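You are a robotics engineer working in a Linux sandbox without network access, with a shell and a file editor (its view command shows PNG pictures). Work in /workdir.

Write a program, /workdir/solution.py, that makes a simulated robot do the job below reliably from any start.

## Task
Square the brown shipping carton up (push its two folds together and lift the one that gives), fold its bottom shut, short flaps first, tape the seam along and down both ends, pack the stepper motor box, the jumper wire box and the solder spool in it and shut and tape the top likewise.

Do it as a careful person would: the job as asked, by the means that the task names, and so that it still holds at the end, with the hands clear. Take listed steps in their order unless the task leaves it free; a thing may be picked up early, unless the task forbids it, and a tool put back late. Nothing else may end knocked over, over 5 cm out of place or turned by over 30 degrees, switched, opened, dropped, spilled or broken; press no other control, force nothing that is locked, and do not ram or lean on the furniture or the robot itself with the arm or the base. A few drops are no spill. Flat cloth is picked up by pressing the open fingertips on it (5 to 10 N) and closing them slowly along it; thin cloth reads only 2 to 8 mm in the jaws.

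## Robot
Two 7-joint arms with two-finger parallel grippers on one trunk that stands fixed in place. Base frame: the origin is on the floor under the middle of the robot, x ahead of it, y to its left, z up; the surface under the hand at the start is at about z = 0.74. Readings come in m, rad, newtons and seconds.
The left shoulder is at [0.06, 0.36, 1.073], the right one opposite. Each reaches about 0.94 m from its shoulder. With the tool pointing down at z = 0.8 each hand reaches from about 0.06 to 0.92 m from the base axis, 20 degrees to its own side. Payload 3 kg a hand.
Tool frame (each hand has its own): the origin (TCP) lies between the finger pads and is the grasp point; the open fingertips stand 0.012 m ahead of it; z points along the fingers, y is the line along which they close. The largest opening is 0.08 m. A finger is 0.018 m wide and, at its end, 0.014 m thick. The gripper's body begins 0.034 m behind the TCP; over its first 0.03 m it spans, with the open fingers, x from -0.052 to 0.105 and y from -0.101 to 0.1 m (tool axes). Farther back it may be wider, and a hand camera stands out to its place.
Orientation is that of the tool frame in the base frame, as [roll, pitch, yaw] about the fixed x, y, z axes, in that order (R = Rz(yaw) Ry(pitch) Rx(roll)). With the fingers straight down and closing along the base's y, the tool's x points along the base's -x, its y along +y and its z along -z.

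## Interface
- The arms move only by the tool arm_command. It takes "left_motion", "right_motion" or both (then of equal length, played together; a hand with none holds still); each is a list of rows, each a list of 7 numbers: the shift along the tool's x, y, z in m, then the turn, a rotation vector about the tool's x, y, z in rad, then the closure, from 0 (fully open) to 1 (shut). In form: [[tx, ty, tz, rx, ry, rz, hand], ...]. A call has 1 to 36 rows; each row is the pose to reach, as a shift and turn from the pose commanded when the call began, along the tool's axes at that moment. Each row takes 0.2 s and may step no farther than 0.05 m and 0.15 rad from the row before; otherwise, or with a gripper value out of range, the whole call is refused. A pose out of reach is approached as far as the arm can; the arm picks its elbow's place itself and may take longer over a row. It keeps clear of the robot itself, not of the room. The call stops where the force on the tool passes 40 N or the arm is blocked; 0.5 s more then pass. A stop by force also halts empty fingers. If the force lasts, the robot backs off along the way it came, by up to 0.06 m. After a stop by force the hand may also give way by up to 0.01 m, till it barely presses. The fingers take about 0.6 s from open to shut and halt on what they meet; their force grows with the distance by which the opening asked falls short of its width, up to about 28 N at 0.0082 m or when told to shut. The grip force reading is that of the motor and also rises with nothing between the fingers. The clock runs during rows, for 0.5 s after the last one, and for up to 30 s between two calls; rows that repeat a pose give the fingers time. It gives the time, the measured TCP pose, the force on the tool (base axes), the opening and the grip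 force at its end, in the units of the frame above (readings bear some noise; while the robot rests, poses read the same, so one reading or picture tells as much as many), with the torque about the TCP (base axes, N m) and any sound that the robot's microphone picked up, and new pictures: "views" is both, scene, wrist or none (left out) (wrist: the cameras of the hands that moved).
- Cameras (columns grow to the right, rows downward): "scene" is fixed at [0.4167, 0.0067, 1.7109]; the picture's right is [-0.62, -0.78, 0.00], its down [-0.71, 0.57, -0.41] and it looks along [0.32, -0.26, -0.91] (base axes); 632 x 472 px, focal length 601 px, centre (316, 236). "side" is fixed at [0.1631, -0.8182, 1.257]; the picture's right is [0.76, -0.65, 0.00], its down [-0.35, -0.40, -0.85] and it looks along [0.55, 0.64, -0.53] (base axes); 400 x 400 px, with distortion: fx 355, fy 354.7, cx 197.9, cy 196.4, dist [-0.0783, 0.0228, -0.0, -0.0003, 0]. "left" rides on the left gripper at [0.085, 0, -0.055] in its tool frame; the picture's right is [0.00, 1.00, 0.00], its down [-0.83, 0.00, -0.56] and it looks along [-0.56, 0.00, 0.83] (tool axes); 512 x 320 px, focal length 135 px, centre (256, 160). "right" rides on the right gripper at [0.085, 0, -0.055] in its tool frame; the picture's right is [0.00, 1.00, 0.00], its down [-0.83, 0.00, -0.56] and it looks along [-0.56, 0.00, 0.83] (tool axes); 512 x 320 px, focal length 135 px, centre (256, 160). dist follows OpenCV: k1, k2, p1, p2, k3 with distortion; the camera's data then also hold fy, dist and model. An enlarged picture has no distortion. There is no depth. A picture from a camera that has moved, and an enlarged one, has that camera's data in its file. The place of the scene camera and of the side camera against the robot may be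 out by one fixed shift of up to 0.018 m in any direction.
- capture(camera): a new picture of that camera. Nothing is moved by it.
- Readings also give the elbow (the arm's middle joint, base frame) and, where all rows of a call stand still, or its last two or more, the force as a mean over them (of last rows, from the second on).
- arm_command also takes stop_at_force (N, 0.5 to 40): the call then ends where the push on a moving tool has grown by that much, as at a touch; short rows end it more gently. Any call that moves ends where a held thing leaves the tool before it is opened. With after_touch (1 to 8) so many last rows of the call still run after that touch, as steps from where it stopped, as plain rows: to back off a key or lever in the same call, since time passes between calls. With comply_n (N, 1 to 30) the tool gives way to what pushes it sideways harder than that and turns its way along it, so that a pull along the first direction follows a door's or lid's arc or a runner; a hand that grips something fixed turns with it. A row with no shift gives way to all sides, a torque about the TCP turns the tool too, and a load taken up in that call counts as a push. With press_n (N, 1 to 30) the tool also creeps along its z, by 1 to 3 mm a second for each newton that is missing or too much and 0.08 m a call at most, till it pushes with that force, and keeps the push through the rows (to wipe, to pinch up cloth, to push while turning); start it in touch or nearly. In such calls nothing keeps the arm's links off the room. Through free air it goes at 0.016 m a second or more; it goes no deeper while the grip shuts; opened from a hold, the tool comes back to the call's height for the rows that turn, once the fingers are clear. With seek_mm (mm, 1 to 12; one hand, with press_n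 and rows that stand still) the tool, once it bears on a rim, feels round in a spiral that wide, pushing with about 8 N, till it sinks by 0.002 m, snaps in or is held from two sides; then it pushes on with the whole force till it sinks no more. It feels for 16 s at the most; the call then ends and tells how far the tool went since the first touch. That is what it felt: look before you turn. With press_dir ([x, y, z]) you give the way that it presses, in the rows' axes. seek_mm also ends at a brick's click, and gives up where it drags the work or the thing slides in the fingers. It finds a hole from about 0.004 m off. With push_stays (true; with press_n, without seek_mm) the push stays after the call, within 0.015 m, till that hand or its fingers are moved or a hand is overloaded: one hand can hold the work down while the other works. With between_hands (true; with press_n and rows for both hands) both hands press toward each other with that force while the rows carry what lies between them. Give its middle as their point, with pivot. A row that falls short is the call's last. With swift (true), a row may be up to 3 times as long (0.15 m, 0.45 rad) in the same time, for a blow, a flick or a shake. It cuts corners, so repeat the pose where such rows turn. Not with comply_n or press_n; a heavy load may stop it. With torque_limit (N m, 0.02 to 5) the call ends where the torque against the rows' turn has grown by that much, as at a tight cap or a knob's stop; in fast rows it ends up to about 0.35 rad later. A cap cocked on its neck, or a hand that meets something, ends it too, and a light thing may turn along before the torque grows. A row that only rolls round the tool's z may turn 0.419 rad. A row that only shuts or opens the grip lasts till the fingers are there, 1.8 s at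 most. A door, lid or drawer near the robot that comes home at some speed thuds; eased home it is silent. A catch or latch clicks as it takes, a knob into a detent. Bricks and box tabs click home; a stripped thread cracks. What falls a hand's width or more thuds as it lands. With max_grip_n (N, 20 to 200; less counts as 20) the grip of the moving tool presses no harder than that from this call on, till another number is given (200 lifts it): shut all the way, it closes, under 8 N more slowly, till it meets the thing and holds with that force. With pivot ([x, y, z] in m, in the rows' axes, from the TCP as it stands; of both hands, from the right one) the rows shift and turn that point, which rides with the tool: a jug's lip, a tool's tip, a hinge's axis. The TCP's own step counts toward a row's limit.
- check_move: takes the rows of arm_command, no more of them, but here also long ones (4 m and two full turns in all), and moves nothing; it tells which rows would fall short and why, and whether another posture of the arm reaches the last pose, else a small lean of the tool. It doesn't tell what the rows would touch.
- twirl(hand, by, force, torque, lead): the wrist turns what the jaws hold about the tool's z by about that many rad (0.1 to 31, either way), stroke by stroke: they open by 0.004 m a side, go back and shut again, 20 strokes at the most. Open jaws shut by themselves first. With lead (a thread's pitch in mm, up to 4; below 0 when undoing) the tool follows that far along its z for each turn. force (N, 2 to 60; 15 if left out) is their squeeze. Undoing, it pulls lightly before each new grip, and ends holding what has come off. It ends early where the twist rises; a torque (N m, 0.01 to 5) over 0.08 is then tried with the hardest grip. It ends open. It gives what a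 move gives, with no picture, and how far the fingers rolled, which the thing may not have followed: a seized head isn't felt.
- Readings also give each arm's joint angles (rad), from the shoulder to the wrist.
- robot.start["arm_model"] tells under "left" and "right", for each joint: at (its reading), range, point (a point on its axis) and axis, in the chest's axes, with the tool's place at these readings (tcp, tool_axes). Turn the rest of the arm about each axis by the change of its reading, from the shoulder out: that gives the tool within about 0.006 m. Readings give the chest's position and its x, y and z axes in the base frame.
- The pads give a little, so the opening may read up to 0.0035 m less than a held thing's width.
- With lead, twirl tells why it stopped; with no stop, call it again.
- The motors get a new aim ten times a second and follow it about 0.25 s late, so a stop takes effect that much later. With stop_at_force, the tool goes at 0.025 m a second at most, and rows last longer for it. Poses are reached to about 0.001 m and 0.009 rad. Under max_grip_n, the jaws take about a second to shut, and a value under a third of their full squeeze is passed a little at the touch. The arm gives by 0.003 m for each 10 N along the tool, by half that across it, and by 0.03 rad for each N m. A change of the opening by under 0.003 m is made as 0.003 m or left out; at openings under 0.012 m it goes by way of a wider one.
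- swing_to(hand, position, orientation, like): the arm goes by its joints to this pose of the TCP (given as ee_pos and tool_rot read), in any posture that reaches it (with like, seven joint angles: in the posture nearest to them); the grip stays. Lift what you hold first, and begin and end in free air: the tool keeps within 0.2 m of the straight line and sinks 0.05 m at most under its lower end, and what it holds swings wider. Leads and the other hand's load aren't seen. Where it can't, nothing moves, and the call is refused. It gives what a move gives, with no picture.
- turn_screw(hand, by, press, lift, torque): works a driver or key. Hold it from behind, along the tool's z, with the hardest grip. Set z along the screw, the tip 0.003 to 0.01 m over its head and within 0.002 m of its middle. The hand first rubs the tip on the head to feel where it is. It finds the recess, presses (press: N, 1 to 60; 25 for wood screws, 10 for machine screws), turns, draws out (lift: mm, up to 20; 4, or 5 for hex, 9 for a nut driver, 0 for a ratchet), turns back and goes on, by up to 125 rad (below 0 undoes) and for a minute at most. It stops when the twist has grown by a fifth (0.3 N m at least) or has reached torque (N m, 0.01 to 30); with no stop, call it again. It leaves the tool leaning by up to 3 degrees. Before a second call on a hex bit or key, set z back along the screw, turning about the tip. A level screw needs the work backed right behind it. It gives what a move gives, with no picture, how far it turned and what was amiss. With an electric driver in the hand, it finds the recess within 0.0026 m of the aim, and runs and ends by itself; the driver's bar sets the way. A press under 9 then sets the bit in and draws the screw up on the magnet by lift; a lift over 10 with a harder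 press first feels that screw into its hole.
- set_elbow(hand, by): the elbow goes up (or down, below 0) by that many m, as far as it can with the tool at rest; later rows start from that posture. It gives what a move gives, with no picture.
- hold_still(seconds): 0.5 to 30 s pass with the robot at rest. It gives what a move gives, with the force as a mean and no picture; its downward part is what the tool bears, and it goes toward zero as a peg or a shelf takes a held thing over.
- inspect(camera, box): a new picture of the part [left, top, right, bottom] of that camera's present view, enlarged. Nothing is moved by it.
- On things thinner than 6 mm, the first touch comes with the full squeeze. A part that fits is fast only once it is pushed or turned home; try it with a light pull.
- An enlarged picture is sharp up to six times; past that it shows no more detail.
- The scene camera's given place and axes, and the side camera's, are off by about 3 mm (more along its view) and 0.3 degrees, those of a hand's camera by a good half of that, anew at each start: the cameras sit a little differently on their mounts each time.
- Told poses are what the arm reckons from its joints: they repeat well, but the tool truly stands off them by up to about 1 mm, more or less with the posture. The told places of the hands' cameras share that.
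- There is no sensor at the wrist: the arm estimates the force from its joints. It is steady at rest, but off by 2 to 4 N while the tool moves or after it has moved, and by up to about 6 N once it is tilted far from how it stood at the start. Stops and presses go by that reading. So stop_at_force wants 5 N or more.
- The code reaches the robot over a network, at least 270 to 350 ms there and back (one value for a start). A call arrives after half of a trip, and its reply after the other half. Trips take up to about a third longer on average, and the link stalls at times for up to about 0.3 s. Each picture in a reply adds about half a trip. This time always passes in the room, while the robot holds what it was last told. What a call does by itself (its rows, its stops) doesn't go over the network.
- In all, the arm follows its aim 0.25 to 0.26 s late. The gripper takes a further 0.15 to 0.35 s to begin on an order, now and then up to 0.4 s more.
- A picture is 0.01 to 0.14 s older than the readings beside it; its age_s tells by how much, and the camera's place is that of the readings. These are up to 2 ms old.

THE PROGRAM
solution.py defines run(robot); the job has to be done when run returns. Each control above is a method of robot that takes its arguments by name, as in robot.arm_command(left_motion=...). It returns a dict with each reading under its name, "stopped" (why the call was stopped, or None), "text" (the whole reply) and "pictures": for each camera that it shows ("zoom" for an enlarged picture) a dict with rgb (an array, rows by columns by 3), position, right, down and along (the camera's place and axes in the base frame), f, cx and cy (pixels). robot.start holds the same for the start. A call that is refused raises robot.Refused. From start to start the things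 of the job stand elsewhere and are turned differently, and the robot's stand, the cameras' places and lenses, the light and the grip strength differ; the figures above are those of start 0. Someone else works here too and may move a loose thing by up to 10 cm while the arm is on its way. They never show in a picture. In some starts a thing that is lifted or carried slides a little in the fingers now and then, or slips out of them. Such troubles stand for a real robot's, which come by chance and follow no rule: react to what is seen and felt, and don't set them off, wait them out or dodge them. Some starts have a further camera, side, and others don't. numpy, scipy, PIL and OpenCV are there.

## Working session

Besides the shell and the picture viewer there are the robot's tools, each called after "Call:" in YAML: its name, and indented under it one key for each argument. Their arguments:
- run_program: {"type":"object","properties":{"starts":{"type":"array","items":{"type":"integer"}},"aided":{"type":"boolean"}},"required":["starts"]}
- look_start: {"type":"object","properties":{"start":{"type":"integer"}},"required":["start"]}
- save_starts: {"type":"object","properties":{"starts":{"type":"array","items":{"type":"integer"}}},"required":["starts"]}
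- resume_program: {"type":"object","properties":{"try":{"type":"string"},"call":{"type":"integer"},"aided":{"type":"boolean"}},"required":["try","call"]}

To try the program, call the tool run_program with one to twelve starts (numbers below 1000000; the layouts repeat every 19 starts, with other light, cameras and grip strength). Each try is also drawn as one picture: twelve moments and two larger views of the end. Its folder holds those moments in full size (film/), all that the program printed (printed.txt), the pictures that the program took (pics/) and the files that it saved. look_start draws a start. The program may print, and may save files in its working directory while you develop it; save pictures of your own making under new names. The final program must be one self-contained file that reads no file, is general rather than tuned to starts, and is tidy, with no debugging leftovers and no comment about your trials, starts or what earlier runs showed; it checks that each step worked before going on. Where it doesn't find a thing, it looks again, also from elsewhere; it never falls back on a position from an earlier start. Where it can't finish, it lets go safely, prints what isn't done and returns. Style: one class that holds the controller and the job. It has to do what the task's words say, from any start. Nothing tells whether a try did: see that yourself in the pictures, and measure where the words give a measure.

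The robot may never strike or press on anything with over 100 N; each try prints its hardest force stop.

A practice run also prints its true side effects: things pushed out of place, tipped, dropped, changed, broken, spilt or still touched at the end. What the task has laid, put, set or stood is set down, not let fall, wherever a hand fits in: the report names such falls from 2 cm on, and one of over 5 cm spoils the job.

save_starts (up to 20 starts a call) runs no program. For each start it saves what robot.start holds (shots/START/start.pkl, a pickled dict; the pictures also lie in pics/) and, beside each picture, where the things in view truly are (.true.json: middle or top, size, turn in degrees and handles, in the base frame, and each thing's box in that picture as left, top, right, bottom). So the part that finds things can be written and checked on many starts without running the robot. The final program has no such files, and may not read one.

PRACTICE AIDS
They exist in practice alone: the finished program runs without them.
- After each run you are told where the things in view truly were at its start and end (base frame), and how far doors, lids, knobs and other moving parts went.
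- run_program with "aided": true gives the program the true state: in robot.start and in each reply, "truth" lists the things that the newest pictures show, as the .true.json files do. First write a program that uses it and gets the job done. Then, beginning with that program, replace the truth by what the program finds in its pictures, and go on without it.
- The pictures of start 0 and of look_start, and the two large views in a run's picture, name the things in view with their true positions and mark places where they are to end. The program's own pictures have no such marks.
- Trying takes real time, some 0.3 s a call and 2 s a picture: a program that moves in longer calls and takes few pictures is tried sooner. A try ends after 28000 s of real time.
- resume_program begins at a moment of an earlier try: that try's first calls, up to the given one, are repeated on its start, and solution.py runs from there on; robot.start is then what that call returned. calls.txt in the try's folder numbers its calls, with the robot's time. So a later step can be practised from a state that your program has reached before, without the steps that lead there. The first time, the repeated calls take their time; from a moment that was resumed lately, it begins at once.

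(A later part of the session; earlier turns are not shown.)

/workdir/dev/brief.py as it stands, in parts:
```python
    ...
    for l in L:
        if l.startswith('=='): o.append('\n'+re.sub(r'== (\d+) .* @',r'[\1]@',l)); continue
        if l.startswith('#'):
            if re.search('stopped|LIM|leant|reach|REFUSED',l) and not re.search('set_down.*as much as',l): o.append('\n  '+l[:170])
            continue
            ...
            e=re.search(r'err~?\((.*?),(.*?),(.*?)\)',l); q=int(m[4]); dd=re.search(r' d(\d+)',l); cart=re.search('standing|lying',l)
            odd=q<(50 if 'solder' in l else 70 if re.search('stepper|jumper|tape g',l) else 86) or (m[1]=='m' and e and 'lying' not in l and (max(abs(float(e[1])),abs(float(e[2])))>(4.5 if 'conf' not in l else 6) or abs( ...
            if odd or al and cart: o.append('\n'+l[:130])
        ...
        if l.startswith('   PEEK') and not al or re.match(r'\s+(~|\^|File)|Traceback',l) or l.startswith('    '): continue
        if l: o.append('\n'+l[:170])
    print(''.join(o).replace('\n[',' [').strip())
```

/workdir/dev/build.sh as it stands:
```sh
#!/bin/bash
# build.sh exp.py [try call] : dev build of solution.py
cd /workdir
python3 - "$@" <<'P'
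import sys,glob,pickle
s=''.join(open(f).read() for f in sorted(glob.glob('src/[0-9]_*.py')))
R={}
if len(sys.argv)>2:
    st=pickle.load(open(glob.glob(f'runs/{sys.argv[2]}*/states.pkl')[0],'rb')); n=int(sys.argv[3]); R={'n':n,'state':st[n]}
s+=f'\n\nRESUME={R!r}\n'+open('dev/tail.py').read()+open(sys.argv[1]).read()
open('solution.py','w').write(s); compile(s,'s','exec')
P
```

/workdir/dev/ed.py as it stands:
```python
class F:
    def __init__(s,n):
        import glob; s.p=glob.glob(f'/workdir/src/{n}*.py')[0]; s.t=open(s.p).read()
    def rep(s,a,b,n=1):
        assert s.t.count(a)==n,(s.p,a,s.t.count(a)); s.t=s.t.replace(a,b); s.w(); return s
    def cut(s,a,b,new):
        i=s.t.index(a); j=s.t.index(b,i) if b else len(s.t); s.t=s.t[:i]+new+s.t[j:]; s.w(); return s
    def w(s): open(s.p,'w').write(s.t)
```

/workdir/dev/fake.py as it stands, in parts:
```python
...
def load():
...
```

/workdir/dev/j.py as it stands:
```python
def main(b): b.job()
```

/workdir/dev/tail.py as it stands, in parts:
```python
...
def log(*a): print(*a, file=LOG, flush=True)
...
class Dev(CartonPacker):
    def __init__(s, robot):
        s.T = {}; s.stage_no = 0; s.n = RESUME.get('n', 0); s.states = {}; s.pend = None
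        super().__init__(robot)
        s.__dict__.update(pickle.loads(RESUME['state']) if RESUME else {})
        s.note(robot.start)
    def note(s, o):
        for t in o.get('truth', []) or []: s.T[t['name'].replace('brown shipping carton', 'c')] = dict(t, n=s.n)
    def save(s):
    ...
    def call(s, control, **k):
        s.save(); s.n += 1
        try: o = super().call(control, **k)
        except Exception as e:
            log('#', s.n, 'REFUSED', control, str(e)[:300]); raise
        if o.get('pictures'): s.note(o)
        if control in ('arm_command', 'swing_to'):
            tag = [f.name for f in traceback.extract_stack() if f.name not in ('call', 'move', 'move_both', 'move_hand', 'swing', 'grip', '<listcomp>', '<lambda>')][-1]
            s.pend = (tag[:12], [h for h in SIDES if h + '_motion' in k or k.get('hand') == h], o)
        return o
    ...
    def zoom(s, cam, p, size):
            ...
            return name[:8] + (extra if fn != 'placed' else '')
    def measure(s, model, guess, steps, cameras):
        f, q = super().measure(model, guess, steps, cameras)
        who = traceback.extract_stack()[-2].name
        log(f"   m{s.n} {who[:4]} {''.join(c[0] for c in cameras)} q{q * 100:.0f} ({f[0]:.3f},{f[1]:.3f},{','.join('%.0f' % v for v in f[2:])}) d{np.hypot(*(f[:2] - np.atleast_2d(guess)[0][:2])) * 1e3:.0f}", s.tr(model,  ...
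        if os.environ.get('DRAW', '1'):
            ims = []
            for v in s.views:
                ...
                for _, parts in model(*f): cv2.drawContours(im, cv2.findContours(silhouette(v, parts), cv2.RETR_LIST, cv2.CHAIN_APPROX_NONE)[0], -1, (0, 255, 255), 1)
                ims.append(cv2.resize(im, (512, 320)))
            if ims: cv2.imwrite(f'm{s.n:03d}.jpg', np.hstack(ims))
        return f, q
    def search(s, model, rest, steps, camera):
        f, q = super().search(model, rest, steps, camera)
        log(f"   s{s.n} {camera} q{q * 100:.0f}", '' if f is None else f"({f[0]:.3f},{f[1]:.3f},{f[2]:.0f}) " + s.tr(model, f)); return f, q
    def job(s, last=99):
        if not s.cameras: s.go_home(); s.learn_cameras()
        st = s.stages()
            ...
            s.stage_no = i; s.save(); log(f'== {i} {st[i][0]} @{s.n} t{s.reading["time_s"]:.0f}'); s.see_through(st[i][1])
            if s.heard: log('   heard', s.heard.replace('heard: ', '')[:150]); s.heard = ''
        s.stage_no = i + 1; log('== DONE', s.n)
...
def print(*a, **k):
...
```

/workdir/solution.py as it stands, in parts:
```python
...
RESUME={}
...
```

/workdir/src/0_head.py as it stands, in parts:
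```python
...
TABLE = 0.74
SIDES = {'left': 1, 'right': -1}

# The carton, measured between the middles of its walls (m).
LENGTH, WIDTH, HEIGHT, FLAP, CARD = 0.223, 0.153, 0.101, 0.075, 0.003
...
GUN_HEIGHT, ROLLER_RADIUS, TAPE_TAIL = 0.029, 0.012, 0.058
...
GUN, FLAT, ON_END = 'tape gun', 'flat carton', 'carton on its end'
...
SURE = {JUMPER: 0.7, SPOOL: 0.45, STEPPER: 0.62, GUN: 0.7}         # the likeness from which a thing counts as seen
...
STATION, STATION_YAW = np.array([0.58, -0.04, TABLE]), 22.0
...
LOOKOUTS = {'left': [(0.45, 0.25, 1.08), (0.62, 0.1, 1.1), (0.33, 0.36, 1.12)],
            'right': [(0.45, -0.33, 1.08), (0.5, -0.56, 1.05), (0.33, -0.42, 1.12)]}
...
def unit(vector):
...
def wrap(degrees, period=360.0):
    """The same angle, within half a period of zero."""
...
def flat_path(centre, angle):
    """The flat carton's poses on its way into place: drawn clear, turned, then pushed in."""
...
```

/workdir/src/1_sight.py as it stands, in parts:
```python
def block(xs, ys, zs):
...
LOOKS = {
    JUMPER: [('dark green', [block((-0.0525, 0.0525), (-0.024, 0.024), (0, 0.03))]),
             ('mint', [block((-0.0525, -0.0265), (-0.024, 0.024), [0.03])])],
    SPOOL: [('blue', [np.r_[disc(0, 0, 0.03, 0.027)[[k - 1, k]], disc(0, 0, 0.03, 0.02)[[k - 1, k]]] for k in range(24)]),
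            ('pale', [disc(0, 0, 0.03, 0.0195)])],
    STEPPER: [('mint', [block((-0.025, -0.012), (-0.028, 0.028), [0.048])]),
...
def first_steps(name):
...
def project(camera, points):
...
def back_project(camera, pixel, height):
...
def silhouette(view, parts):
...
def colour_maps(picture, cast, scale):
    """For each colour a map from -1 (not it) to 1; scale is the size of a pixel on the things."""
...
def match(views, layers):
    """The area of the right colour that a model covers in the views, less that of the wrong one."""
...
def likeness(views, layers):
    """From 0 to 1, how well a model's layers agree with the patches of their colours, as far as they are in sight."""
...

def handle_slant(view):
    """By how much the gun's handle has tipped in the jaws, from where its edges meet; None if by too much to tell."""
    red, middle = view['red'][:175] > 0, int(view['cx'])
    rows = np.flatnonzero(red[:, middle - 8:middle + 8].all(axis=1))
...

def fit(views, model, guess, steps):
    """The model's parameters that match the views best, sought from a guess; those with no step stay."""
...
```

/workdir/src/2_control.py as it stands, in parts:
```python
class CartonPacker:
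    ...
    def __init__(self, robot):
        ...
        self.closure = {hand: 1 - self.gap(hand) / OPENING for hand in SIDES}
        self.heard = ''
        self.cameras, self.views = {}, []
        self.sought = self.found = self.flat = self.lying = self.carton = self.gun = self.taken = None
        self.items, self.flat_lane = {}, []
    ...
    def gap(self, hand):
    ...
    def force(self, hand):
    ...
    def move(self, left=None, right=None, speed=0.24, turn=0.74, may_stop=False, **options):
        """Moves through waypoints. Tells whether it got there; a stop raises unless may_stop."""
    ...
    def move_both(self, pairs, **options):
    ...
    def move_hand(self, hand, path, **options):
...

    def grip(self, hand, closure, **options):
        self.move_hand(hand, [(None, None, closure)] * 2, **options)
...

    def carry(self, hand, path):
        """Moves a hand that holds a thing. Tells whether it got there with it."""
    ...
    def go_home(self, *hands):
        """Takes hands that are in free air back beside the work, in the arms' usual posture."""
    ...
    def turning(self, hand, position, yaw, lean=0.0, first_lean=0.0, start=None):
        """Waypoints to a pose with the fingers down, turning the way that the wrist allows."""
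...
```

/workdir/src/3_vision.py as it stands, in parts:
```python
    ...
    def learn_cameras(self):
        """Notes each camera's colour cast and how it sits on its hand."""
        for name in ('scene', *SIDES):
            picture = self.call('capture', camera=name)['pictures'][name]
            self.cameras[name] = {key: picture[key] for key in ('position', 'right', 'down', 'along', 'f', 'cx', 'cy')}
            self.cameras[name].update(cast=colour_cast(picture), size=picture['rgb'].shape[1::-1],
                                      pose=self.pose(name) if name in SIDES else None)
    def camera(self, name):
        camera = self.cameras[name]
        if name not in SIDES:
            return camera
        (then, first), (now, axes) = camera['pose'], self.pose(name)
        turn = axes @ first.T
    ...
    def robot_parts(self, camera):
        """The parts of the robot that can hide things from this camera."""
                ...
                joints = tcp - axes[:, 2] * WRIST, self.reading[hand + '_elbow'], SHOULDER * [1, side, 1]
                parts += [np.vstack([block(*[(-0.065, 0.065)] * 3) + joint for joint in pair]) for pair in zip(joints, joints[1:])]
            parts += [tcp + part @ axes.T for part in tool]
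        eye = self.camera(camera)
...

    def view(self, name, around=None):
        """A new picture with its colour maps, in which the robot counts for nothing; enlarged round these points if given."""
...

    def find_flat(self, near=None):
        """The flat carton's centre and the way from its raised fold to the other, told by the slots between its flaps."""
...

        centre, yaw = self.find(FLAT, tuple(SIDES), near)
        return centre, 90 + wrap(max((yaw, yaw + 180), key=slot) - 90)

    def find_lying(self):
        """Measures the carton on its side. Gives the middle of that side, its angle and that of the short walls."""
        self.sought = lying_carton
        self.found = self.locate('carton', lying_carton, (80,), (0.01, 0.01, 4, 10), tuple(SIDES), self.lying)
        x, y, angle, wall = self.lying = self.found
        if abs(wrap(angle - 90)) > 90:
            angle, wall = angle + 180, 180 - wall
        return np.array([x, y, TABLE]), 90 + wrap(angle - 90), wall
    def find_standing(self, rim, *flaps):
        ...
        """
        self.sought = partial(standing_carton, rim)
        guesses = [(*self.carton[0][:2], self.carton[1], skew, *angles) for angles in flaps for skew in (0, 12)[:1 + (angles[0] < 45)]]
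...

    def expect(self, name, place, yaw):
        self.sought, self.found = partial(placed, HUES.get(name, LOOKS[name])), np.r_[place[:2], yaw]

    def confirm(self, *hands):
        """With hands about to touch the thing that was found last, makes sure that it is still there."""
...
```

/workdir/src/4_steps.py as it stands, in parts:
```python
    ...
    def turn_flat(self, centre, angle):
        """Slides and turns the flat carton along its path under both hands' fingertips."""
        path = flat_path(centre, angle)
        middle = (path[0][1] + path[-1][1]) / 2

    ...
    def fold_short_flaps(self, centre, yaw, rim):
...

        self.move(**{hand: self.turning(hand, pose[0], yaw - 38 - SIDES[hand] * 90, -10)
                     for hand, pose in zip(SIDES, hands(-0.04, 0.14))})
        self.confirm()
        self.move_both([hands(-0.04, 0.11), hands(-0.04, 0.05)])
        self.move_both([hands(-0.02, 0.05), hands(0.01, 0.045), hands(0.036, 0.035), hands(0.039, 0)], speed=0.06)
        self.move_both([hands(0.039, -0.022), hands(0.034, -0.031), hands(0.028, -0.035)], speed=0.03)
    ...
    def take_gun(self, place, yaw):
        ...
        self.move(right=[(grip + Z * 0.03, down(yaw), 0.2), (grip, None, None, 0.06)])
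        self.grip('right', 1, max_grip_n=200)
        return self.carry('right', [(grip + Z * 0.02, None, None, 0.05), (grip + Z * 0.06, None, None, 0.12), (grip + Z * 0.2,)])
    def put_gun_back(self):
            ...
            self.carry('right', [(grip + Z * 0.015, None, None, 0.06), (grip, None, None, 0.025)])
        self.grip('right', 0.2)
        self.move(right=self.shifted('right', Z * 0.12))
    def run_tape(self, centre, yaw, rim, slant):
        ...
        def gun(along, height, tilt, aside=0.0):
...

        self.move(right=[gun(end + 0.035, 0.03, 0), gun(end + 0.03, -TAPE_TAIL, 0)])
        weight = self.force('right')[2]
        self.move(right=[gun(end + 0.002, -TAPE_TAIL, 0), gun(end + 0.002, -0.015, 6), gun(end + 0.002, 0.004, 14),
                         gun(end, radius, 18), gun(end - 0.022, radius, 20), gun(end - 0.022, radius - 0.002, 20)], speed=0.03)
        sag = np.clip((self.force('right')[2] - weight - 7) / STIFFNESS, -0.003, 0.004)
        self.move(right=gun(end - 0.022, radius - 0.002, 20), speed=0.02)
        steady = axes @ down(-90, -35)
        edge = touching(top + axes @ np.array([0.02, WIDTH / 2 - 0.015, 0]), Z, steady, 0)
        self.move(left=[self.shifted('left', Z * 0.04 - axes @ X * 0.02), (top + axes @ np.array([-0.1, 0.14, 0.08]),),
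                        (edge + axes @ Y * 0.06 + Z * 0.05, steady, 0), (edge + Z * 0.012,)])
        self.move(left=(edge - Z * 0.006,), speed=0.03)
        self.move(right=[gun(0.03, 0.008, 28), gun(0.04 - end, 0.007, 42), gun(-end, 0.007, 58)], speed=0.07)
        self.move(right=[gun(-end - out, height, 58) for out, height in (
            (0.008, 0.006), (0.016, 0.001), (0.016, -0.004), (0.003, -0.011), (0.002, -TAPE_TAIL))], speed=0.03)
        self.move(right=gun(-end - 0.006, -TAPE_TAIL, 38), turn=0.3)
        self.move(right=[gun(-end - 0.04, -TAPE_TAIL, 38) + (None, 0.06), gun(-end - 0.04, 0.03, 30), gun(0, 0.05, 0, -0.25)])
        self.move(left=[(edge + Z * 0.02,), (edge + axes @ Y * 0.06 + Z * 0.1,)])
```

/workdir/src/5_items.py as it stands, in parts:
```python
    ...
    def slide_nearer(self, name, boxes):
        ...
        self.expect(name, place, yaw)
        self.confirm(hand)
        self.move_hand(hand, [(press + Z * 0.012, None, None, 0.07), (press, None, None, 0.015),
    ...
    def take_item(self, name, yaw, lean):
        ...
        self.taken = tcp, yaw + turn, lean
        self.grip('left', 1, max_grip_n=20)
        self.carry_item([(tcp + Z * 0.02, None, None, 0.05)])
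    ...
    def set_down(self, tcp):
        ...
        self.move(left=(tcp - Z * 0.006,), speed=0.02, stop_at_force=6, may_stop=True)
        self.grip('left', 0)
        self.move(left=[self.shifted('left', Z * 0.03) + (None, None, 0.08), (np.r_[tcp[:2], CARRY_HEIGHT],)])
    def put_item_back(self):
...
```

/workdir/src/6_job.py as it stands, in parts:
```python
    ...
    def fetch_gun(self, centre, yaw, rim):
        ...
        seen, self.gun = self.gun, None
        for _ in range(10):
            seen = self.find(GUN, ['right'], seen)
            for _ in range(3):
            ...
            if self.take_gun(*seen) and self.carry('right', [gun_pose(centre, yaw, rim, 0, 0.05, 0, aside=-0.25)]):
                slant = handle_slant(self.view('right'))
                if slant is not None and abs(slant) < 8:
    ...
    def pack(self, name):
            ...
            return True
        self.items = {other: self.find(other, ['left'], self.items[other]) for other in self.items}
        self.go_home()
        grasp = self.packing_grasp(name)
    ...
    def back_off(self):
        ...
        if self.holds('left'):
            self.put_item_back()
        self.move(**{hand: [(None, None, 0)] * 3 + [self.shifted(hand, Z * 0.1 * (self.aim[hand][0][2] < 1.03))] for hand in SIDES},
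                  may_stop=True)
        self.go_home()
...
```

View /workdir/tmp/a.png

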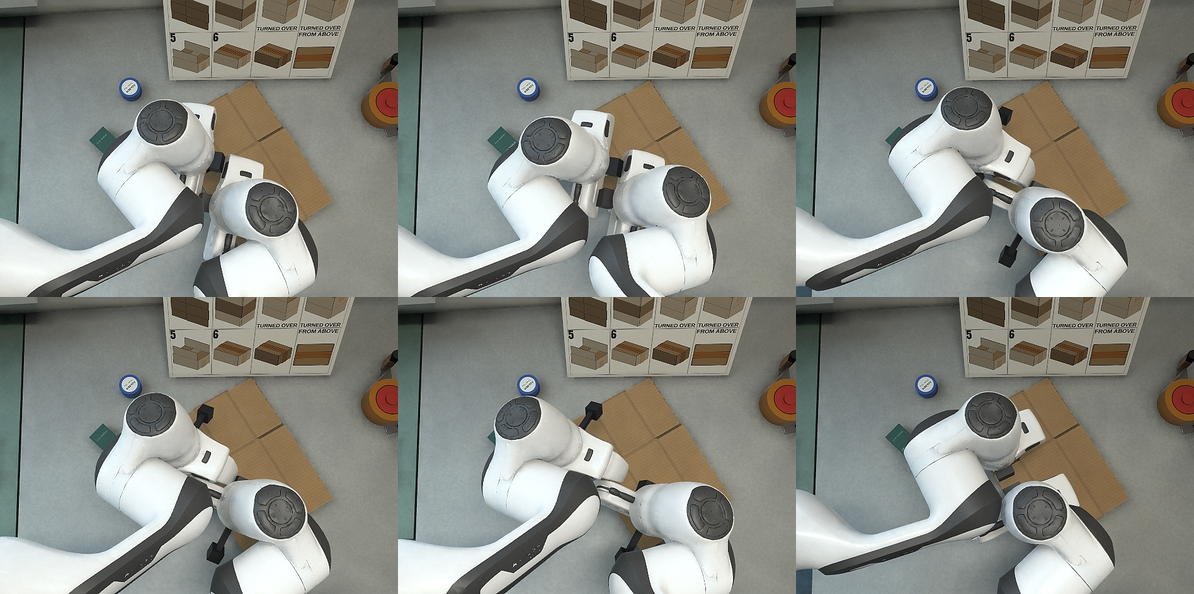

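```bash
cd /workdir; grep -E "^#(12[4-9]|130) " runs/049_start7/log.txt | cut -c1-330; grep -E "^#(15[4-9]|16[01]) " runs/049_start1/log.txt | cut -c1-200; ls runs/049_start7/film runs/049_start1/film | tr '\n' ' '; python3 - <<'P'
import pickle
for r,ns in (('049_start7',(124,127,128,129)),('049_start1',(155,158,159,160))):
    st=pickle.load(open(f'/workdir/runs/{r}/states.pkl','rb'))
    for n in ns:
        s=pickle.loads(st[n]); print(n,[(s['aim'][h][0].round(3).tolist(), s['aim'][h][1][:,2].round(2).tolist(), s['aim'][h][1][:,0].round(2).tolist()) for h in ('left','right')])
P
```

```text
#124 t211 fold_short_f |l e[0,0,1] F[0,0,0] |r e[0,0,0] F[0,-1,-1]
#127 t214 fold_short_f |l e[1,2,20] F[2,1,31] |r e[-1,0,0] F[0,0,1]
#128 t217 fold_short_f |l e[3,0,16] F[1,-1,27] |r e[3,1,7] F[6,2,13] gap0.0
#129 t219 fold_short_f |l e[0,0,0] F[2,-2,3] |r e[0,0,0] F[-3,0,6] gap0.0 the right wrist leant on something, up to 23 N stopped in row 4 (right hand): the arm was blocked (hand on something outside); the commanded pose is now the measured o
#130 t222 back_off |l e[-2,-3,0] F[0,0,1] |r e[-1,-1,-3] F[1,0,-1] the left forearm leant on something, up to 15 N
#155 t275 fold_short_f |l e[1,-1,-1] F[0,-3,1] |r e[0,0,0] F[1,-1,-1]
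#158 t278 fold_short_f |l e[1,3,18] F[1,6,28] |r e[4,-1,16] F[2,-8,30]
#159 t280 fold_short_f |l e[0,-1,5] F[-1,-2,9] |r e[1,0,4] F[4,-2,8] gap0.0
#160 t283 fold_short_f |l e[0,0,0] F[3,-2,6] |r e[0,0,0] F[0,-1,1] gap0.0 the left forearm leant on something, up to 23 N stopped in row 7 (left hand): the force on the tool passed its limit at 43 N (
#161 t287 back_off |l e[-2,-1,-5] F[0,-3,-1] |r e[-1,1,0] F[1,-2,-2] the left forearm leant on something, up to 10 N
runs/049_start1/film: 00_0s.png 01_23s.png 02_58s.png 03_103s.png 04_146s.png 05_213s.png 06_265s.png 07_355s.png 08_496s.png 09_572s.png 10_617s.png 11_673s.png  runs/049_start7/film: 00_0s.png 01_12s.png 02_26s.png 03_51s.png 04_70s.png 05_93s.png 06_111s.png 07_142s.png 08_169s.png 09_212s.png 10_252s.png 11_303s.png 124 [([0.725, 0.008, 1.066], [-0.05, -0.17, -0.98], [0.27, 0.95, -0.17]), ([0.434, -0.087, 1.066], [0.05, 0.17, -0.98], [-0.27, -0.95, -0.17])]
127 [([0.725, 0.008, 0.976], [-0.05, -0.17, -0.98], [0.27, 0.95, -0.17]), ([0.434, -0.087, 0.976], [0.05, 0.17, -0.98], [-0.27, -0.95, -0.17])]
128 [([0.652, -0.022, 0.926], [-0.05, -0.17, -0.98], [0.27, 0.95, -0.17]), ([0.507, -0.057, 0.926], [0.05, 0.17, -0.98], [-0.27, -0.95, -0.17])]
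129 [([0.659, -0.016, 0.933], [-0.02, -0.11, -0.99], [0.23, 0.97, -0.11]), ([0.512, -0.056, 0.931], [0.06, 0.17, -0.98], [-0.27, -0.95, -0.18])]
155 [([0.724, 0.01, 1.066], [-0.05, -0.17, -0.98], [0.27, 0.95, -0.17]), ([0.433, -0.085, 1.066], [0.05, 0.17, -0.98], [-0.27, -0.95, -0.17])]
158 [([0.724, 0.01, 0.976], [-0.05, -0.17, -0.98], [0.27, 0.95, -0.17]), ([0.433, -0.085, 0.976], [0.05, 0.17, -0.98], [-0.27, -0.95, -0.17])]
159 [([0.651, -0.019, 0.926], [-0.05, -0.17, -0.98], [0.27, 0.95, -0.17]), ([0.506, -0.055, 0.926], [0.05, 0.17, -0.98], [-0.27, -0.95, -0.17])]
160 [([0.661, -0.017, 0.924], [0.01, -0.1, -1.0], [0.25, 0.96, -0.09]), ([0.509, -0.056, 0.912], [0.05, 0.17, -0.98], [-0.28, -0.94, -0.18])]
```

```bash
cd /workdir; python3 - <<'P'
from PIL import Image
W=Image.new('RGB',(1024,960))
W.paste(Image.open('runs/049_start1/m304.jpg'),(0,0));W.paste(Image.open('runs/049_start1/m342.jpg'),(512,0))
W.paste(Image.open('runs/049_start3/m163.jpg'),(0,320));W.paste(Image.open('runs/049_start1/m266.jpg'),(0,640));W.save('tmp/a.png')
P
sed -n '/== 5/,/== 8/p' runs/049_start1/log.txt | grep -E "^   [ms]|run_tape" | cut -c1-130
```

```text
   m194 loca lr q92 (0.553,-0.039,19,0,96,44) d0 standing err(3,1,0.0) T bbf:45 bw:91 fbf:44 lbf:87 rbf:92
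   m197 conf lr q94 (0.552,-0.040,19,0,96,44) d2 standing err(2,0,0.0) T bbf:45 bw:91 fbf:44 lbf:87 rbf:92
   s201 scene q0 
   s202 right q88 (0.551,-0.620,13) tape gun
   m203 loca r q91 (0.550,-0.621,13) d1 tape gun
   m205 loca r q91 (0.550,-0.621,12) d0 tape gun err(1,-1,0.3)
#211 t373 run_tape |r e[-1,1,1] F[1,1,-4] gap22.1
#212 t380 run_tape |r e[0,0,3] F[2,2,4] gap22.1
#213 t381 run_tape |r e[0,1,2] F[2,2,3] gap22.1
#214 t385 run_tape |l e[0,1,0] F[0,-3,-4]
#215 t387 run_tape |l e[1,0,7] F[0,-3,8]
#216 t393 run_tape |r e[0,1,2] F[4,2,4] gap21.9
#217 t397 run_tape |r e[-1,0,-1] F[-3,0,-3] gap22.1
#218 t399 run_tape |r e[-2,0,0] F[-4,-1,-4] gap22.1
#219 t402 run_tape |r e[0,0,0] F[1,1,-4] gap22.1
#220 t404 run_tape |l e[0,0,-1] F[2,-5,-4]
   m229 loca lr q92 (0.559,-0.039,23,1,96,54) d6 standing err(4,1,0.0) T bbf:53 bw:92 fbf:53 lbf:88 rbf:92
   m232 conf lr q95 (0.558,-0.041,23,1,96,54) d2 standing err(2,-0,0.0) T bbf:53 bw:92 fbf:53 lbf:88 rbf:92
   m235 loca r q91 (0.550,-0.620,12) d1 tape gun
   m237 loca r q91 (0.550,-0.622,12) d1 tape gun err(1,-1,0.4)
#243 t447 run_tape |r e[0,0,0] F[2,1,-4] gap22.1
#244 t454 run_tape |r e[0,0,3] F[2,1,5] gap22.1 heard: rip, rip, rip
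#245 t455 run_tape |r e[0,0,2] F[3,1,5] gap22.1
#246 t459 run_tape |l e[0,0,-1] F[1,-4,-2] heard: rip
#247 t460 run_tape |l e[0,0,6] F[-1,-4,10]
#248 t466 run_tape |r e[0,1,2] F[3,2,4] gap21.9 heard: rip, rip, rip, rip
#249 t470 run_tape |r e[-3,-1,0] F[-6,0,-2] gap22.3 heard: rip, rip
#250 t472 run_tape |r e[-2,0,1] F[-7,-1,0] gap22.3 heard: snap
#251 t476 run_tape |r e[0,0,0] F[1,3,-4] gap22.1
#252 t478 run_tape |l e[-1,0,0] F[2,-4,-2]
   m261 loca lr q94 (0.559,-0.038,24,2,100,103) d1 standing err(1,1,-0.3) T bw:92 rbf:92
   m263 loca lr q94 (0.559,-0.039,23,1,95,98) d1 standing err(2,1,-0.6) T bw:92 rbf:92
   m266 conf lr q97 (0.549,-0.044,23,1,95,98) d12 standing err(-9,-4,-0.6) T bw:92 rbf:92
   m275 conf lr q98 (0.575,-0.044,22) d6 carton on its end
   m286 loca lr q94 (0.583,-0.039,21,-2,0,1) d3 standing err(2,1,-0.5) T bw:92
   m288 loca lr q94 (0.583,-0.039,21,-3,0,1) d1 standing err(3,1,-0.4) T bw:92
   m291 conf lr q93 (0.581,-0.042,21,-3,0,1) d4 standing err(1,-2,-0.4) T bw:92
   m299 loca lr q94 (0.582,-0.039,20,-2,1,-56) d1 standing err(2,0,0.4) T btf:-56 bw:92 ftf:-56
```

View /workdir/tmp/a.png

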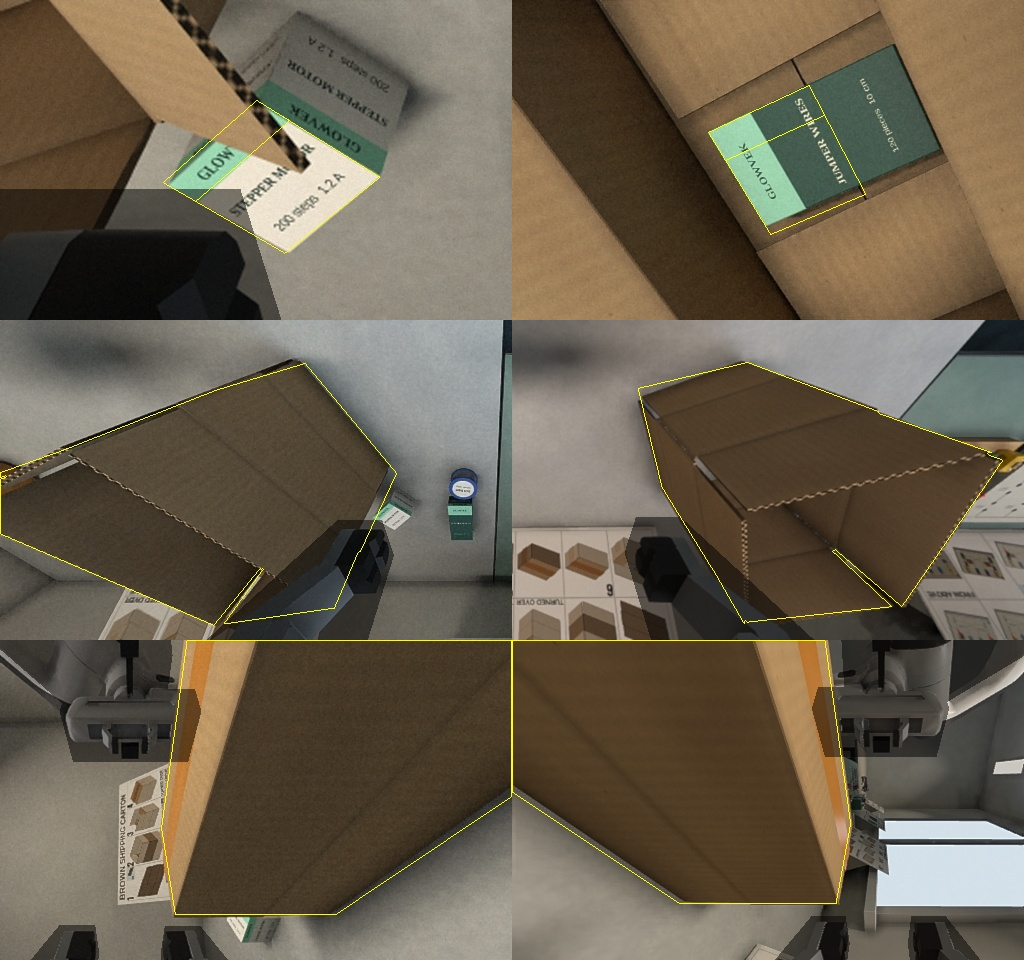

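```bash
cd /workdir; cat dev/vis.py | head -30; python3 - <<'P'
import pickle,json,sys,numpy as np,cv2
exec(''.join(open(f'/workdir/src/{f}').read() for f in ('0_head.py','1_sight.py')))
from PIL import Image
for r,n,ps in (('049_start1',211,('244','280')),('049_start4',236,('272','285'))):
    st=pickle.load(open(f'/workdir/runs/{r}/states.pkl','rb')); s=pickle.loads(st[n])
    for p in ps:
        j=json.load(open(f'runs/{r}/pics/{p}_right.json')); rgb=np.array(Image.open(f'runs/{r}/pics/{p}_right.png').convert('RGB'))
        c=s['cameras']['right']; v=dict(c,rgb=rgb); v.update(colour_maps(v,c['cast'],0.001)); print(r,p,handle_slant(v), c['f'], np.degrees(np.arcsin(-(c['pose'][1].T@c['along'])[0])))
st=pickle.load(open(f'/workdir/runs/049_start1/states.pkl','rb'))
for n in (209,211,241,243):
    s=pickle.loads(st[n]); print(n,s['aim']['right'][0].round(4),s['aim']['right'][1][:,2].round(3))
P
```

```text
import numpy as np, json, cv2
from PIL import Image
def load(f):
    c=json.load(open(f.replace('.png','.json')))
    for k in('position','right','down','along'): c[k]=np.array(c[k])
    c['rgb']=np.array(Image.open(f).convert('RGB')); return c
def proj(c,P):
    d=np.asarray(P)-c['position']; z=d@c['along']; x=d@c['right']/z; y=d@c['down']/z
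    if 'dist' in c:
        k1,k2,p1,p2,k3=c['dist']; r=x*x+y*y; k=1+k1*r+k2*r*r+k3*r**3
        x,y=x*k+2*p1*x*y+p2*(r+2*x*x),y*k+p1*(r+2*y*y)+2*p2*x*y
    return np.stack([c['cx']+c['f']*x,c['cy']+c.get('fy',c['f'])*y],-1)
def back(c,u,v,z):
    d=c['along']+c['right']*(u-c['cx'])/c['f']+c['down']*(v-c['cy'])/c['f']
    return c['position']+d*(z-c['position'][2])/d[2]
def ortho(c,o,ex,ey,w,h,res):
    U,V=np.meshgrid(np.arange(w),np.arange(h))
    P=np.asarray(o)+U[...,None]*res*np.asarray(ex)+V[...,None]*res*np.asarray(ey)
    q=proj(c,P).astype(np.float32)-0.5
    return cv2.remap(c['rgb'],q[...,0],q[...,1],cv2.INTER_LINEAR)
049_start1 244 -0.5897202783408204 134.6 34.003481458466126
049_start1 280 -1.038140006041239 134.6 34.003481458466126
049_start4 272 -0.009838616940392342 134.6 34.055139717006114
049_start4 285 -0.11991317067742813 134.6 34.055139717006114
209 [ 0.6632 -0.265   1.1485] [-0.326  0.945 -0.   ]
211 [0.7168 0.018  1.0405] [-0.324  0.937 -0.128]
241 [ 0.6849 -0.2575  1.1485] [-0.391  0.92   0.   ]
243 [0.7187 0.0285 1.0405] [-0.391  0.92  -0.025]
```

```bash
cd /workdir; cat > dev/off.py <<'E'
"""offline helpers: views from saved pictures"""
import pickle,json,glob,sys,numpy as np,cv2
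from PIL import Image
exec(''.join(open(f).read() for f in sorted(glob.glob('/workdir/src/[01]_*.py'))))
def pic(f):
    c=json.load(open(f.replace('.png','.json')))
    for k in('position','right','down','along'): c[k]=np.array(c[k])
    c['rgb']=np.array(Image.open(f).convert('RGB')); return c
def state(r,n): return pickle.loads(pickle.load(open(f'/workdir/runs/{r}/states.pkl','rb'))[n])
E
python3 - <<'P'
exec(open('/workdir/dev/off.py').read())
s=state('049_start3',163)
fs=sorted(glob.glob('runs/049_start3/pics/*zoom.png'),key=lambda f:int(f.split('/')[-1].split('_')[0]))
calls=[l for l in open('runs/049_start3/calls.txt') if 'inspect' in l]
i=[k for k,l in enumerate(calls) if l.startswith('163 ')][0]; print(fs[i-1:i+1])
ims=[]
for f,h in zip(fs[i-1:i+1],('left','right')):
    p=pic(f); m=colour_maps(p,s['cameras'][h]['cast'],0.35/p['f'])['brown']; print(p['rgb'].shape,p['f'],s['cameras'][h]['cast'])
    ims.append(cv2.resize(np.vstack([p['rgb'][...,::-1],np.dstack([np.uint8(127+127*m)]*3)]),(560,700)))
cv2.imwrite('tmp/a.png',np.hstack(ims))
for k in range(20):
    p=json.load(open(glob.glob(f'shots/{k}/pics/*scene.json')[0])); print(np.round(p['position'],2),end=' ')
P
```

```text
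['runs/049_start3/pics/193_zoom.png', 'runs/049_start3/pics/194_zoom.png']
(320, 512, 3) 254.9 [-0.00031757 -0.03578901  0.        ]
(320, 512, 3) 256.4 [ 0.02610016 -0.02237606  0.        ]
[0.42 0.01 1.71] [ 0.33 -0.02  1.74] [ 0.49 -0.05  1.81] [ 0.36 -0.15  1.74] [ 0.29 -0.14  1.7 ] [ 0.41 -0.06  1.78] [ 0.33 -0.01  1.76] [ 0.49 -0.    1.69] [ 0.4  -0.06  1.73] [0.38 0.02 1.69] [ 0.57 -0.15  1.73] [0.47 0.07 1.73] [ 0.45 -0.09  1.72] [0.6 0.  1.8] [ 0.26 -0.15  1.68] [0.35 0.01 1.72] [ 0.83 -0.19  1.76] [0.28 0.12 1.71] [0.37 0.07 1.67] [ 0.46 -0.14  1.74] 
```

View /workdir/tmp/a.png

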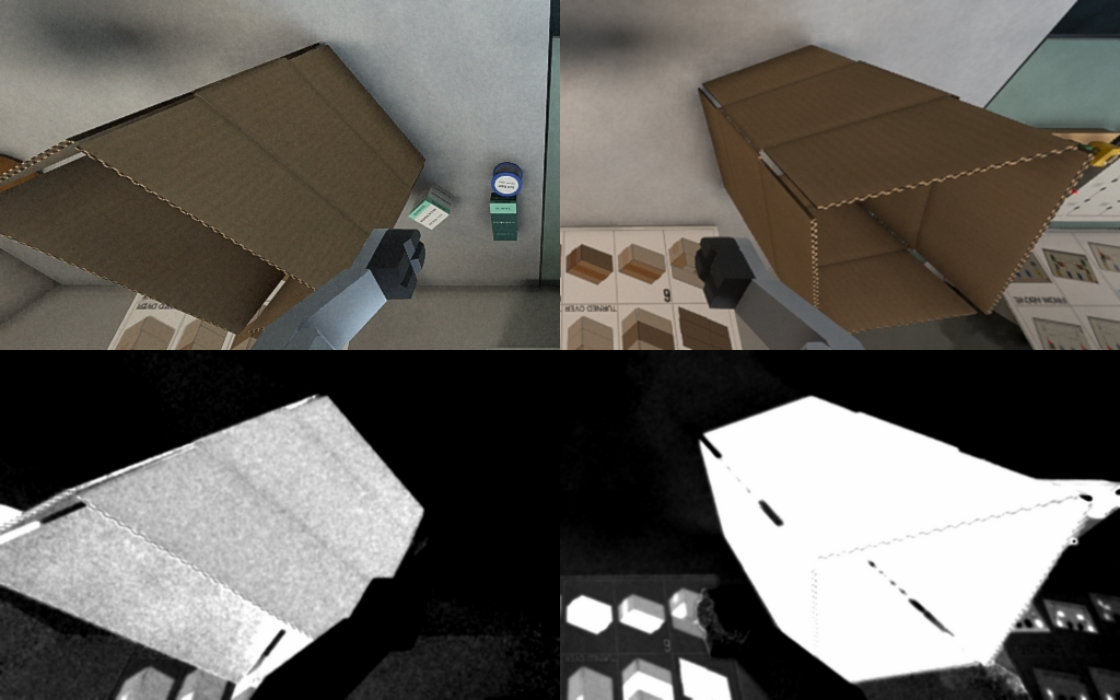

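```bash
cd /workdir
python3 - <<'P'
import sys; sys.path.insert(0,'dev')
from ed import F
f=F('2')
f.rep("""        self.heard = ''
        self.cameras, self.views = {}, []
""","""        self.loaded, self.heard = set(), ''
        self.cameras, self.views = {}, []
""")
f.cut("    def grip(self","    def carry(",'''    def seize(self, hand, force):
        self.move_hand(hand, [(None, None, 1)] * 2, max_grip_n=force)
        self.loaded.add(hand)

    def release(self, hand, closure):
        self.loaded.discard(hand)
        self.move_hand(hand, [(None, None, closure)] * 2)

    def holds(self, hand):
        return hand in self.loaded and self.gap(hand) > 0.012

''')
f=F('0')
f.rep("SIDES = {'left': 1, 'right': -1}\n","SIDES = {'left': 1, 'right': -1}\nCAMERAS = ('scene', *SIDES)\n")
f=F('1')
f.rep("def handle_slant(view):","def handle_slant(view, cast):")
f.rep("red, middle = view['red'][:175] > 0,","red, middle = colour_maps(view, cast, 0.001)['red'][:175] > 0,")
f=F('3')
f.rep("for name in ('scene', *SIDES):","for name in CAMERAS:")
f.rep("""            self.cameras[name].update(cast""","""            self.cameras[name].update(shift=np.zeros(3), cast""")
f.rep("""        if name not in SIDES:
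            return camera
""","""        if name not in SIDES:
            return dict(camera, position=camera['position'] + camera['shift'])
""")
f.rep("""                parts += [np.vstack([block(*[(-0.065, 0.065)] * 3) + joint for joint in pair]) for pair in zip(joints, joints[1:])]
""","""                bulks = [block(*[(-size, size)] * 3) + joint for size, joint in zip((0.07, 0.07, 0.065), joints)]
                bulks.append(block((-0.12, 0.12), (-0.12, 0.12), (-0.05, 0.05)) + joints[0] + unit(joints[1] - joints[0]) * 0.09)
                parts += [np.vstack([bulks[0], bulks[1], bulks[3]]), np.vstack(bulks[1:3])]
""")
f.cut("    def view(self","    def find_flat(",'''    def view(self, name, screens=(), around=None):
        """A new picture with its colour maps, blank where the robot or the screens hide things; enlarged round given points."""
        camera = self.camera(name)
        if around is None:
            picture, middle = self.call('capture', camera=name)['pictures'][name], STATION
        else:
            pixels, middle = np.clip(project(camera, around), 0, camera['size']), around.mean(axis=0)
            box = np.r_[pixels.min(axis=0), pixels.max(axis=0)].astype(int)
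            if min(box[2:] - box[:2]) < 12:
                return None
            picture = self.call('inspect', camera=name, box=box.tolist())['pictures']['zoom']
        picture = dict(picture, position=picture['position'] + camera['shift'])
        scale = np.clip((middle - camera['position']) @ camera['along'], 0.08, None) / picture['f']
        free = 1 - silhouette(picture, [*self.robot_parts(name), *screens])
        maps = {colour: values * free for colour, values in colour_maps(picture, camera['cast'], scale).items()}
        return dict(picture, scale=scale, free=free, **maps)

    def measure(self, model, guesses, steps, cameras, screens=()):
        """Fits a model that is near one of the guesses to enlarged pictures. Gives its parameters and their likeness."""
        guesses = np.atleast_2d(guesses)
        points = np.vstack([part for guess in guesses for _, parts in model(*guess) for part in parts])
        around = np.vstack([points + corner for corner in block((-0.04, 0.04), (-0.04, 0.04), [0])])
        views = self.views = [view for view in (self.view(name, screens, around) for name in cameras) if view]
        found = max((fit(views, model, guess, steps) for guess in guesses), key=lambda found: match(views, model(*found)))
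        return found, likeness(views, model(*found))

    def search(self, model, rest, steps, camera, screens):
        """Seeks a model all over the table in one camera's picture. Gives its parameters and their likeness."""
        view = self.view(camera, screens)
        colour, parts = model(*STATION[:2], 0, *rest)[0]
        area = cv2.countNonZero(silhouette(view, parts))
        _, _, stats, centres = cv2.connectedComponentsWithStats(np.uint8(view[colour] > 0))
        best = (None, 0)
        for centre in centres[1:][(stats[1:, 4] > area / 8) & (stats[1:, 4] < area * 8)]:
            guesses = []
            for yaw in range(0, 360, 20):
                parts = model(0, 0, yaw, *rest)[0][1]
                for anchor in (parts[0].mean(axis=0), parts[-1].mean(axis=0), np.vstack(parts).mean(axis=0)):
                    guesses.append((*(back_project(view, centre + 0.5, anchor[2]) - anchor)[:2], yaw, *rest))
            guess = max(guesses, key=lambda guess: match([view], model(*guess)))
            if 0.3 < guess[0] < 1.05 and -0.95 < guess[1] < 0.33:
                found = fit([view], model, guess, steps)
                best = max(best, (found, likeness([view], model(*found))), key=lambda result: result[1])
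        return best

    def locate(self, what, model, rest, steps, cameras, guesses=None, screens=()):
        """A model's parameters, measured near the guesses, else sought all over the table and from other places too."""
        self.sought, enough = model, SURE.get(what, 0.8)
        if guesses is not None:
            self.found, sure = self.measure(model, guesses, steps, cameras, screens)
            if sure > enough:
                return self.found
        hands = [name for name in cameras if name in SIDES]
        for places in zip(*(LOOKOUTS[hand] for hand in hands)):
            self.go_home(*hands)
            self.move(**{hand: (np.array(place),) for hand, place in zip(hands, places)})
            for camera in ('scene', *hands):
                rough, sure = self.search(model, rest, steps, camera, screens)
                if sure > enough:
                    self.found, sure = self.measure(model, rough, steps, cameras, screens)
                    if sure > enough:
                        return self.found
        raise LookupError(f'the {what} is not to be seen')

    def find(self, name, cameras, near=None, screens=()):
        """The (place, yaw) of a thing that lies on the table."""
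        x, y, yaw = self.locate(name, partial(placed, LOOKS[name]), (), first_steps(name), cameras,
                                near and (*near[0][:2], near[1]), screens)
        return np.array([x, y, TABLE]), yaw

''')
f.rep("""        centre, yaw = self.find(FLAT, tuple(SIDES), near)
        return centre, 90 + wrap(max((yaw, yaw + 180), key=slot) - 90)
""","""        centre, yaw = self.find(FLAT, tuple(SIDES), near)
        return centre, 90 + wrap(max((yaw, yaw + 180), key=slot) - 90)

    def align_scene_camera(self, centre, angle):
        \"\"\"Corrects the scene camera's place by the flat carton, as the hands' cameras have measured it.\"\"\"
        found, sure = self.measure(partial(placed, LOOKS[FLAT]), (*centre[:2], angle), first_steps(FLAT), ['scene'])
        shift = self.cameras['scene']['shift'] + np.r_[centre[:2] - found[:2], 0]
        if sure > 0.8 and np.linalg.norm(shift) < 0.03:
            self.cameras['scene']['shift'] = shift
""")
f.cut("    def find_lying(","        if abs(wrap(angle - 90))",'''    def find_lying(self):
        """Measures the carton on its side. Gives the middle of that side, its angle and that of the short walls."""
        x, y, angle, wall = self.lying = self.locate('carton', lying_carton, (80,), (0.01, 0.01, 4, 10), CAMERAS, self.lying)
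''')
f.cut("        self.sought = partial(standing_carton, rim)","    def expect(",'''        guesses = [(*self.carton[0][:2], self.carton[1], 0, *angles) for angles in flaps]
        x, y, yaw, *angles = self.locate('carton', partial(standing_carton, rim), guesses[0][3:],
                                         (0.008, 0.008, 4, 4, 15, 15), CAMERAS, guesses)
        self.carton = np.array([x, y, TABLE]), self.carton[1] + wrap(yaw - self.carton[1], 180)
        return *self.carton, *angles

''')
f.cut("    def confirm(",None,'''    def confirm(self, cameras=CAMERAS):
        """With hands about to touch the thing that was found last, makes sure that it is still there."""
        steps = np.r_[0.006, 0.006, np.zeros(len(self.found) - 2)]
        found, sure = self.measure(self.sought, self.found, steps, cameras)
        better = sure - likeness(self.views, self.sought(*self.found))
        if sure < 0.5 or np.linalg.norm(found - self.found) > 0.01 and better > 0.03:
            raise RuntimeError('the thing has been moved')
''')
f=F('4')
f.rep("""        self.move(**{hand: self.turning(hand, pose[0], yaw - 38 - SIDES[hand] * 90, -10)
                     for hand, pose in zip(SIDES, hands(-0.04, 0.14))})
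        self.confirm()
        self.move_both([hands(-0.04, 0.11), hands(-0.04, 0.05)])
""","""        self.move(**{hand: self.turning(hand, pose[0], yaw - 38 - SIDES[hand] * 90, -10) + [pose] * 5
                     for hand, pose in zip(SIDES, hands(-0.04, 0.14))})
        self.confirm()
        self.move_both([hands(-0.04, 0.05)], speed=0.12)
""")
f.rep("self.grip('right', 1, max_grip_n=200)","self.seize('right', 200)")
f.rep("self.grip('right', 0.2)","self.release('right', 0.2)")
f.cut("        self.move(right=[gun(end + 0.035, 0.03, 0)","        sag = np.clip",'''        self.move(right=[gun(end + 0.035, 0.03, 0), gun(end + 0.03, -TAPE_TAIL, 0)])
        weight, self.heard = self.force('right')[2], ''
        for out in (0.002, -0.001, -0.004):
            self.move(right=[gun(end + out, -TAPE_TAIL, 0), gun(end + out, -0.015, 6)], speed=0.03)
            if 'rip' in self.heard:
                break
            self.move(right=[gun(end + 0.025, -0.015, 6), gun(end + 0.025, -TAPE_TAIL, 0)], speed=0.06)
        else:
            raise RuntimeError('the tape does not take hold')
        self.move(right=[gun(end + 0.002, 0.004, 14), gun(end, radius, 18),
                         gun(end - 0.022, radius, 20), gun(end - 0.022, radius - 0.002, 20)], speed=0.03)
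''')
f.cut("        self.move(right=gun(-end - 0.006, -TAPE_TAIL, 38), turn=0.3)","        self.move(left=[(edge + Z * 0.02,)",'''        for out, tilt in ((0.006, 38), (0.004, 30), (0.002, 22)):
            self.move(right=gun(-end - out, -TAPE_TAIL, tilt), turn=0.3)
            if 'snap' in self.heard:
                break
        self.move(right=[gun(-end - 0.04, -TAPE_TAIL, tilt) + (None, 0.06), gun(-end - 0.04, 0.03, 30), gun(0, 0.05, 0, -0.25)])
''')
f=F('5')
f.rep("self.confirm(hand)","self.confirm([hand])")
f.rep("self.grip('left', 1, max_grip_n=20)","self.seize('left', 20)")
f.rep("self.grip('left', 0)","self.release('left', 0)")
f=F('6')
f.rep("""        path = flat_path(centre, angle)
""","""        self.align_scene_camera(centre, angle)
        path = flat_path(centre, angle)
""")
f.rep("handle_slant(self.view('right'))","handle_slant(self.view('right'), self.cameras['right']['cast'])")
f.rep("for _ in range(10):\n            seen","for _ in range(4):\n            seen")
f.rep("""        self.items = {other: self.find(other, ['left'], self.items[other]) for other in self.items}
""","""        carton = self.sought(*self.found)[0][1]
        self.items = {other: self.find(other, ['scene', 'left'], self.items[other], carton) for other in self.items}
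""")
f.rep("""            self.put_item_back()
""","""            self.put_item_back()
        self.loaded.clear()
""")
s=open('dev/tail.py').read()
s=s.replace("""def measure(s, model, guess, steps, cameras):
        f, q = super().measure(model, guess, steps, cameras)""","""def measure(s, model, guess, steps, cameras, screens=()):
        f, q = super().measure(model, guess, steps, cameras, screens)""")
s=s.replace("""def search(s, model, rest, steps, camera):
        f, q = super().search(model, rest, steps, camera)""","""def search(s, model, rest, steps, camera, screens):
        f, q = super().search(model, rest, steps, camera, screens)""")
s=s.replace("""        s.save(); s.n += 1
""","""        s.save(); s.n += 1
        if s.n > RESUME.get('n', 0) + 680: raise SystemError('call cap')
""")
s=s.replace("ims.append(cv2.resize(im, (512, 320)))","ims.append(cv2.resize(im, (400, 250)))")
s=s.replace("""            if s.heard: log('   heard', s.heard.replace('heard: ', '')[:150]); s.heard = ''""","""            if s.heard: log('   heard', s.heard.replace('heard: ', '').replace(', ', '').replace('rip', 'r')[:80]); s.heard = ''""")
s=s.replace("""        s.note(robot.start)
""","""        s.note(robot.start)
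        for c in s.cameras.values(): c.setdefault('shift', np.zeros(3))
""")
open('dev/tail.py','w').write(s)
s=open('dev/brief.py').read()
s=s.replace("odd=q<(50","odd=q<(65 if 'conf' in l and cart else 50").replace("o.append('\\n'+l[:170])\nprint","XX")
s=s.replace("        if l: o.append('\\n'+l[:170])","        if l: o.append('\\n'+l.replace('Starting over, since ','').replace('a move was cut short ','')[:110])")
s=s.replace("o.append('\\n  '+l[:170])","o.append('\\n  '+re.sub(r' \\(the readings.*|; the commanded.*|the force on the tool passed its limit','',l)[:200])")
open('dev/brief.py','w').write(s)
P
grep -n "self.grip(" src/*; dev/build.sh dev/j.py
```

```text
(no output)
```

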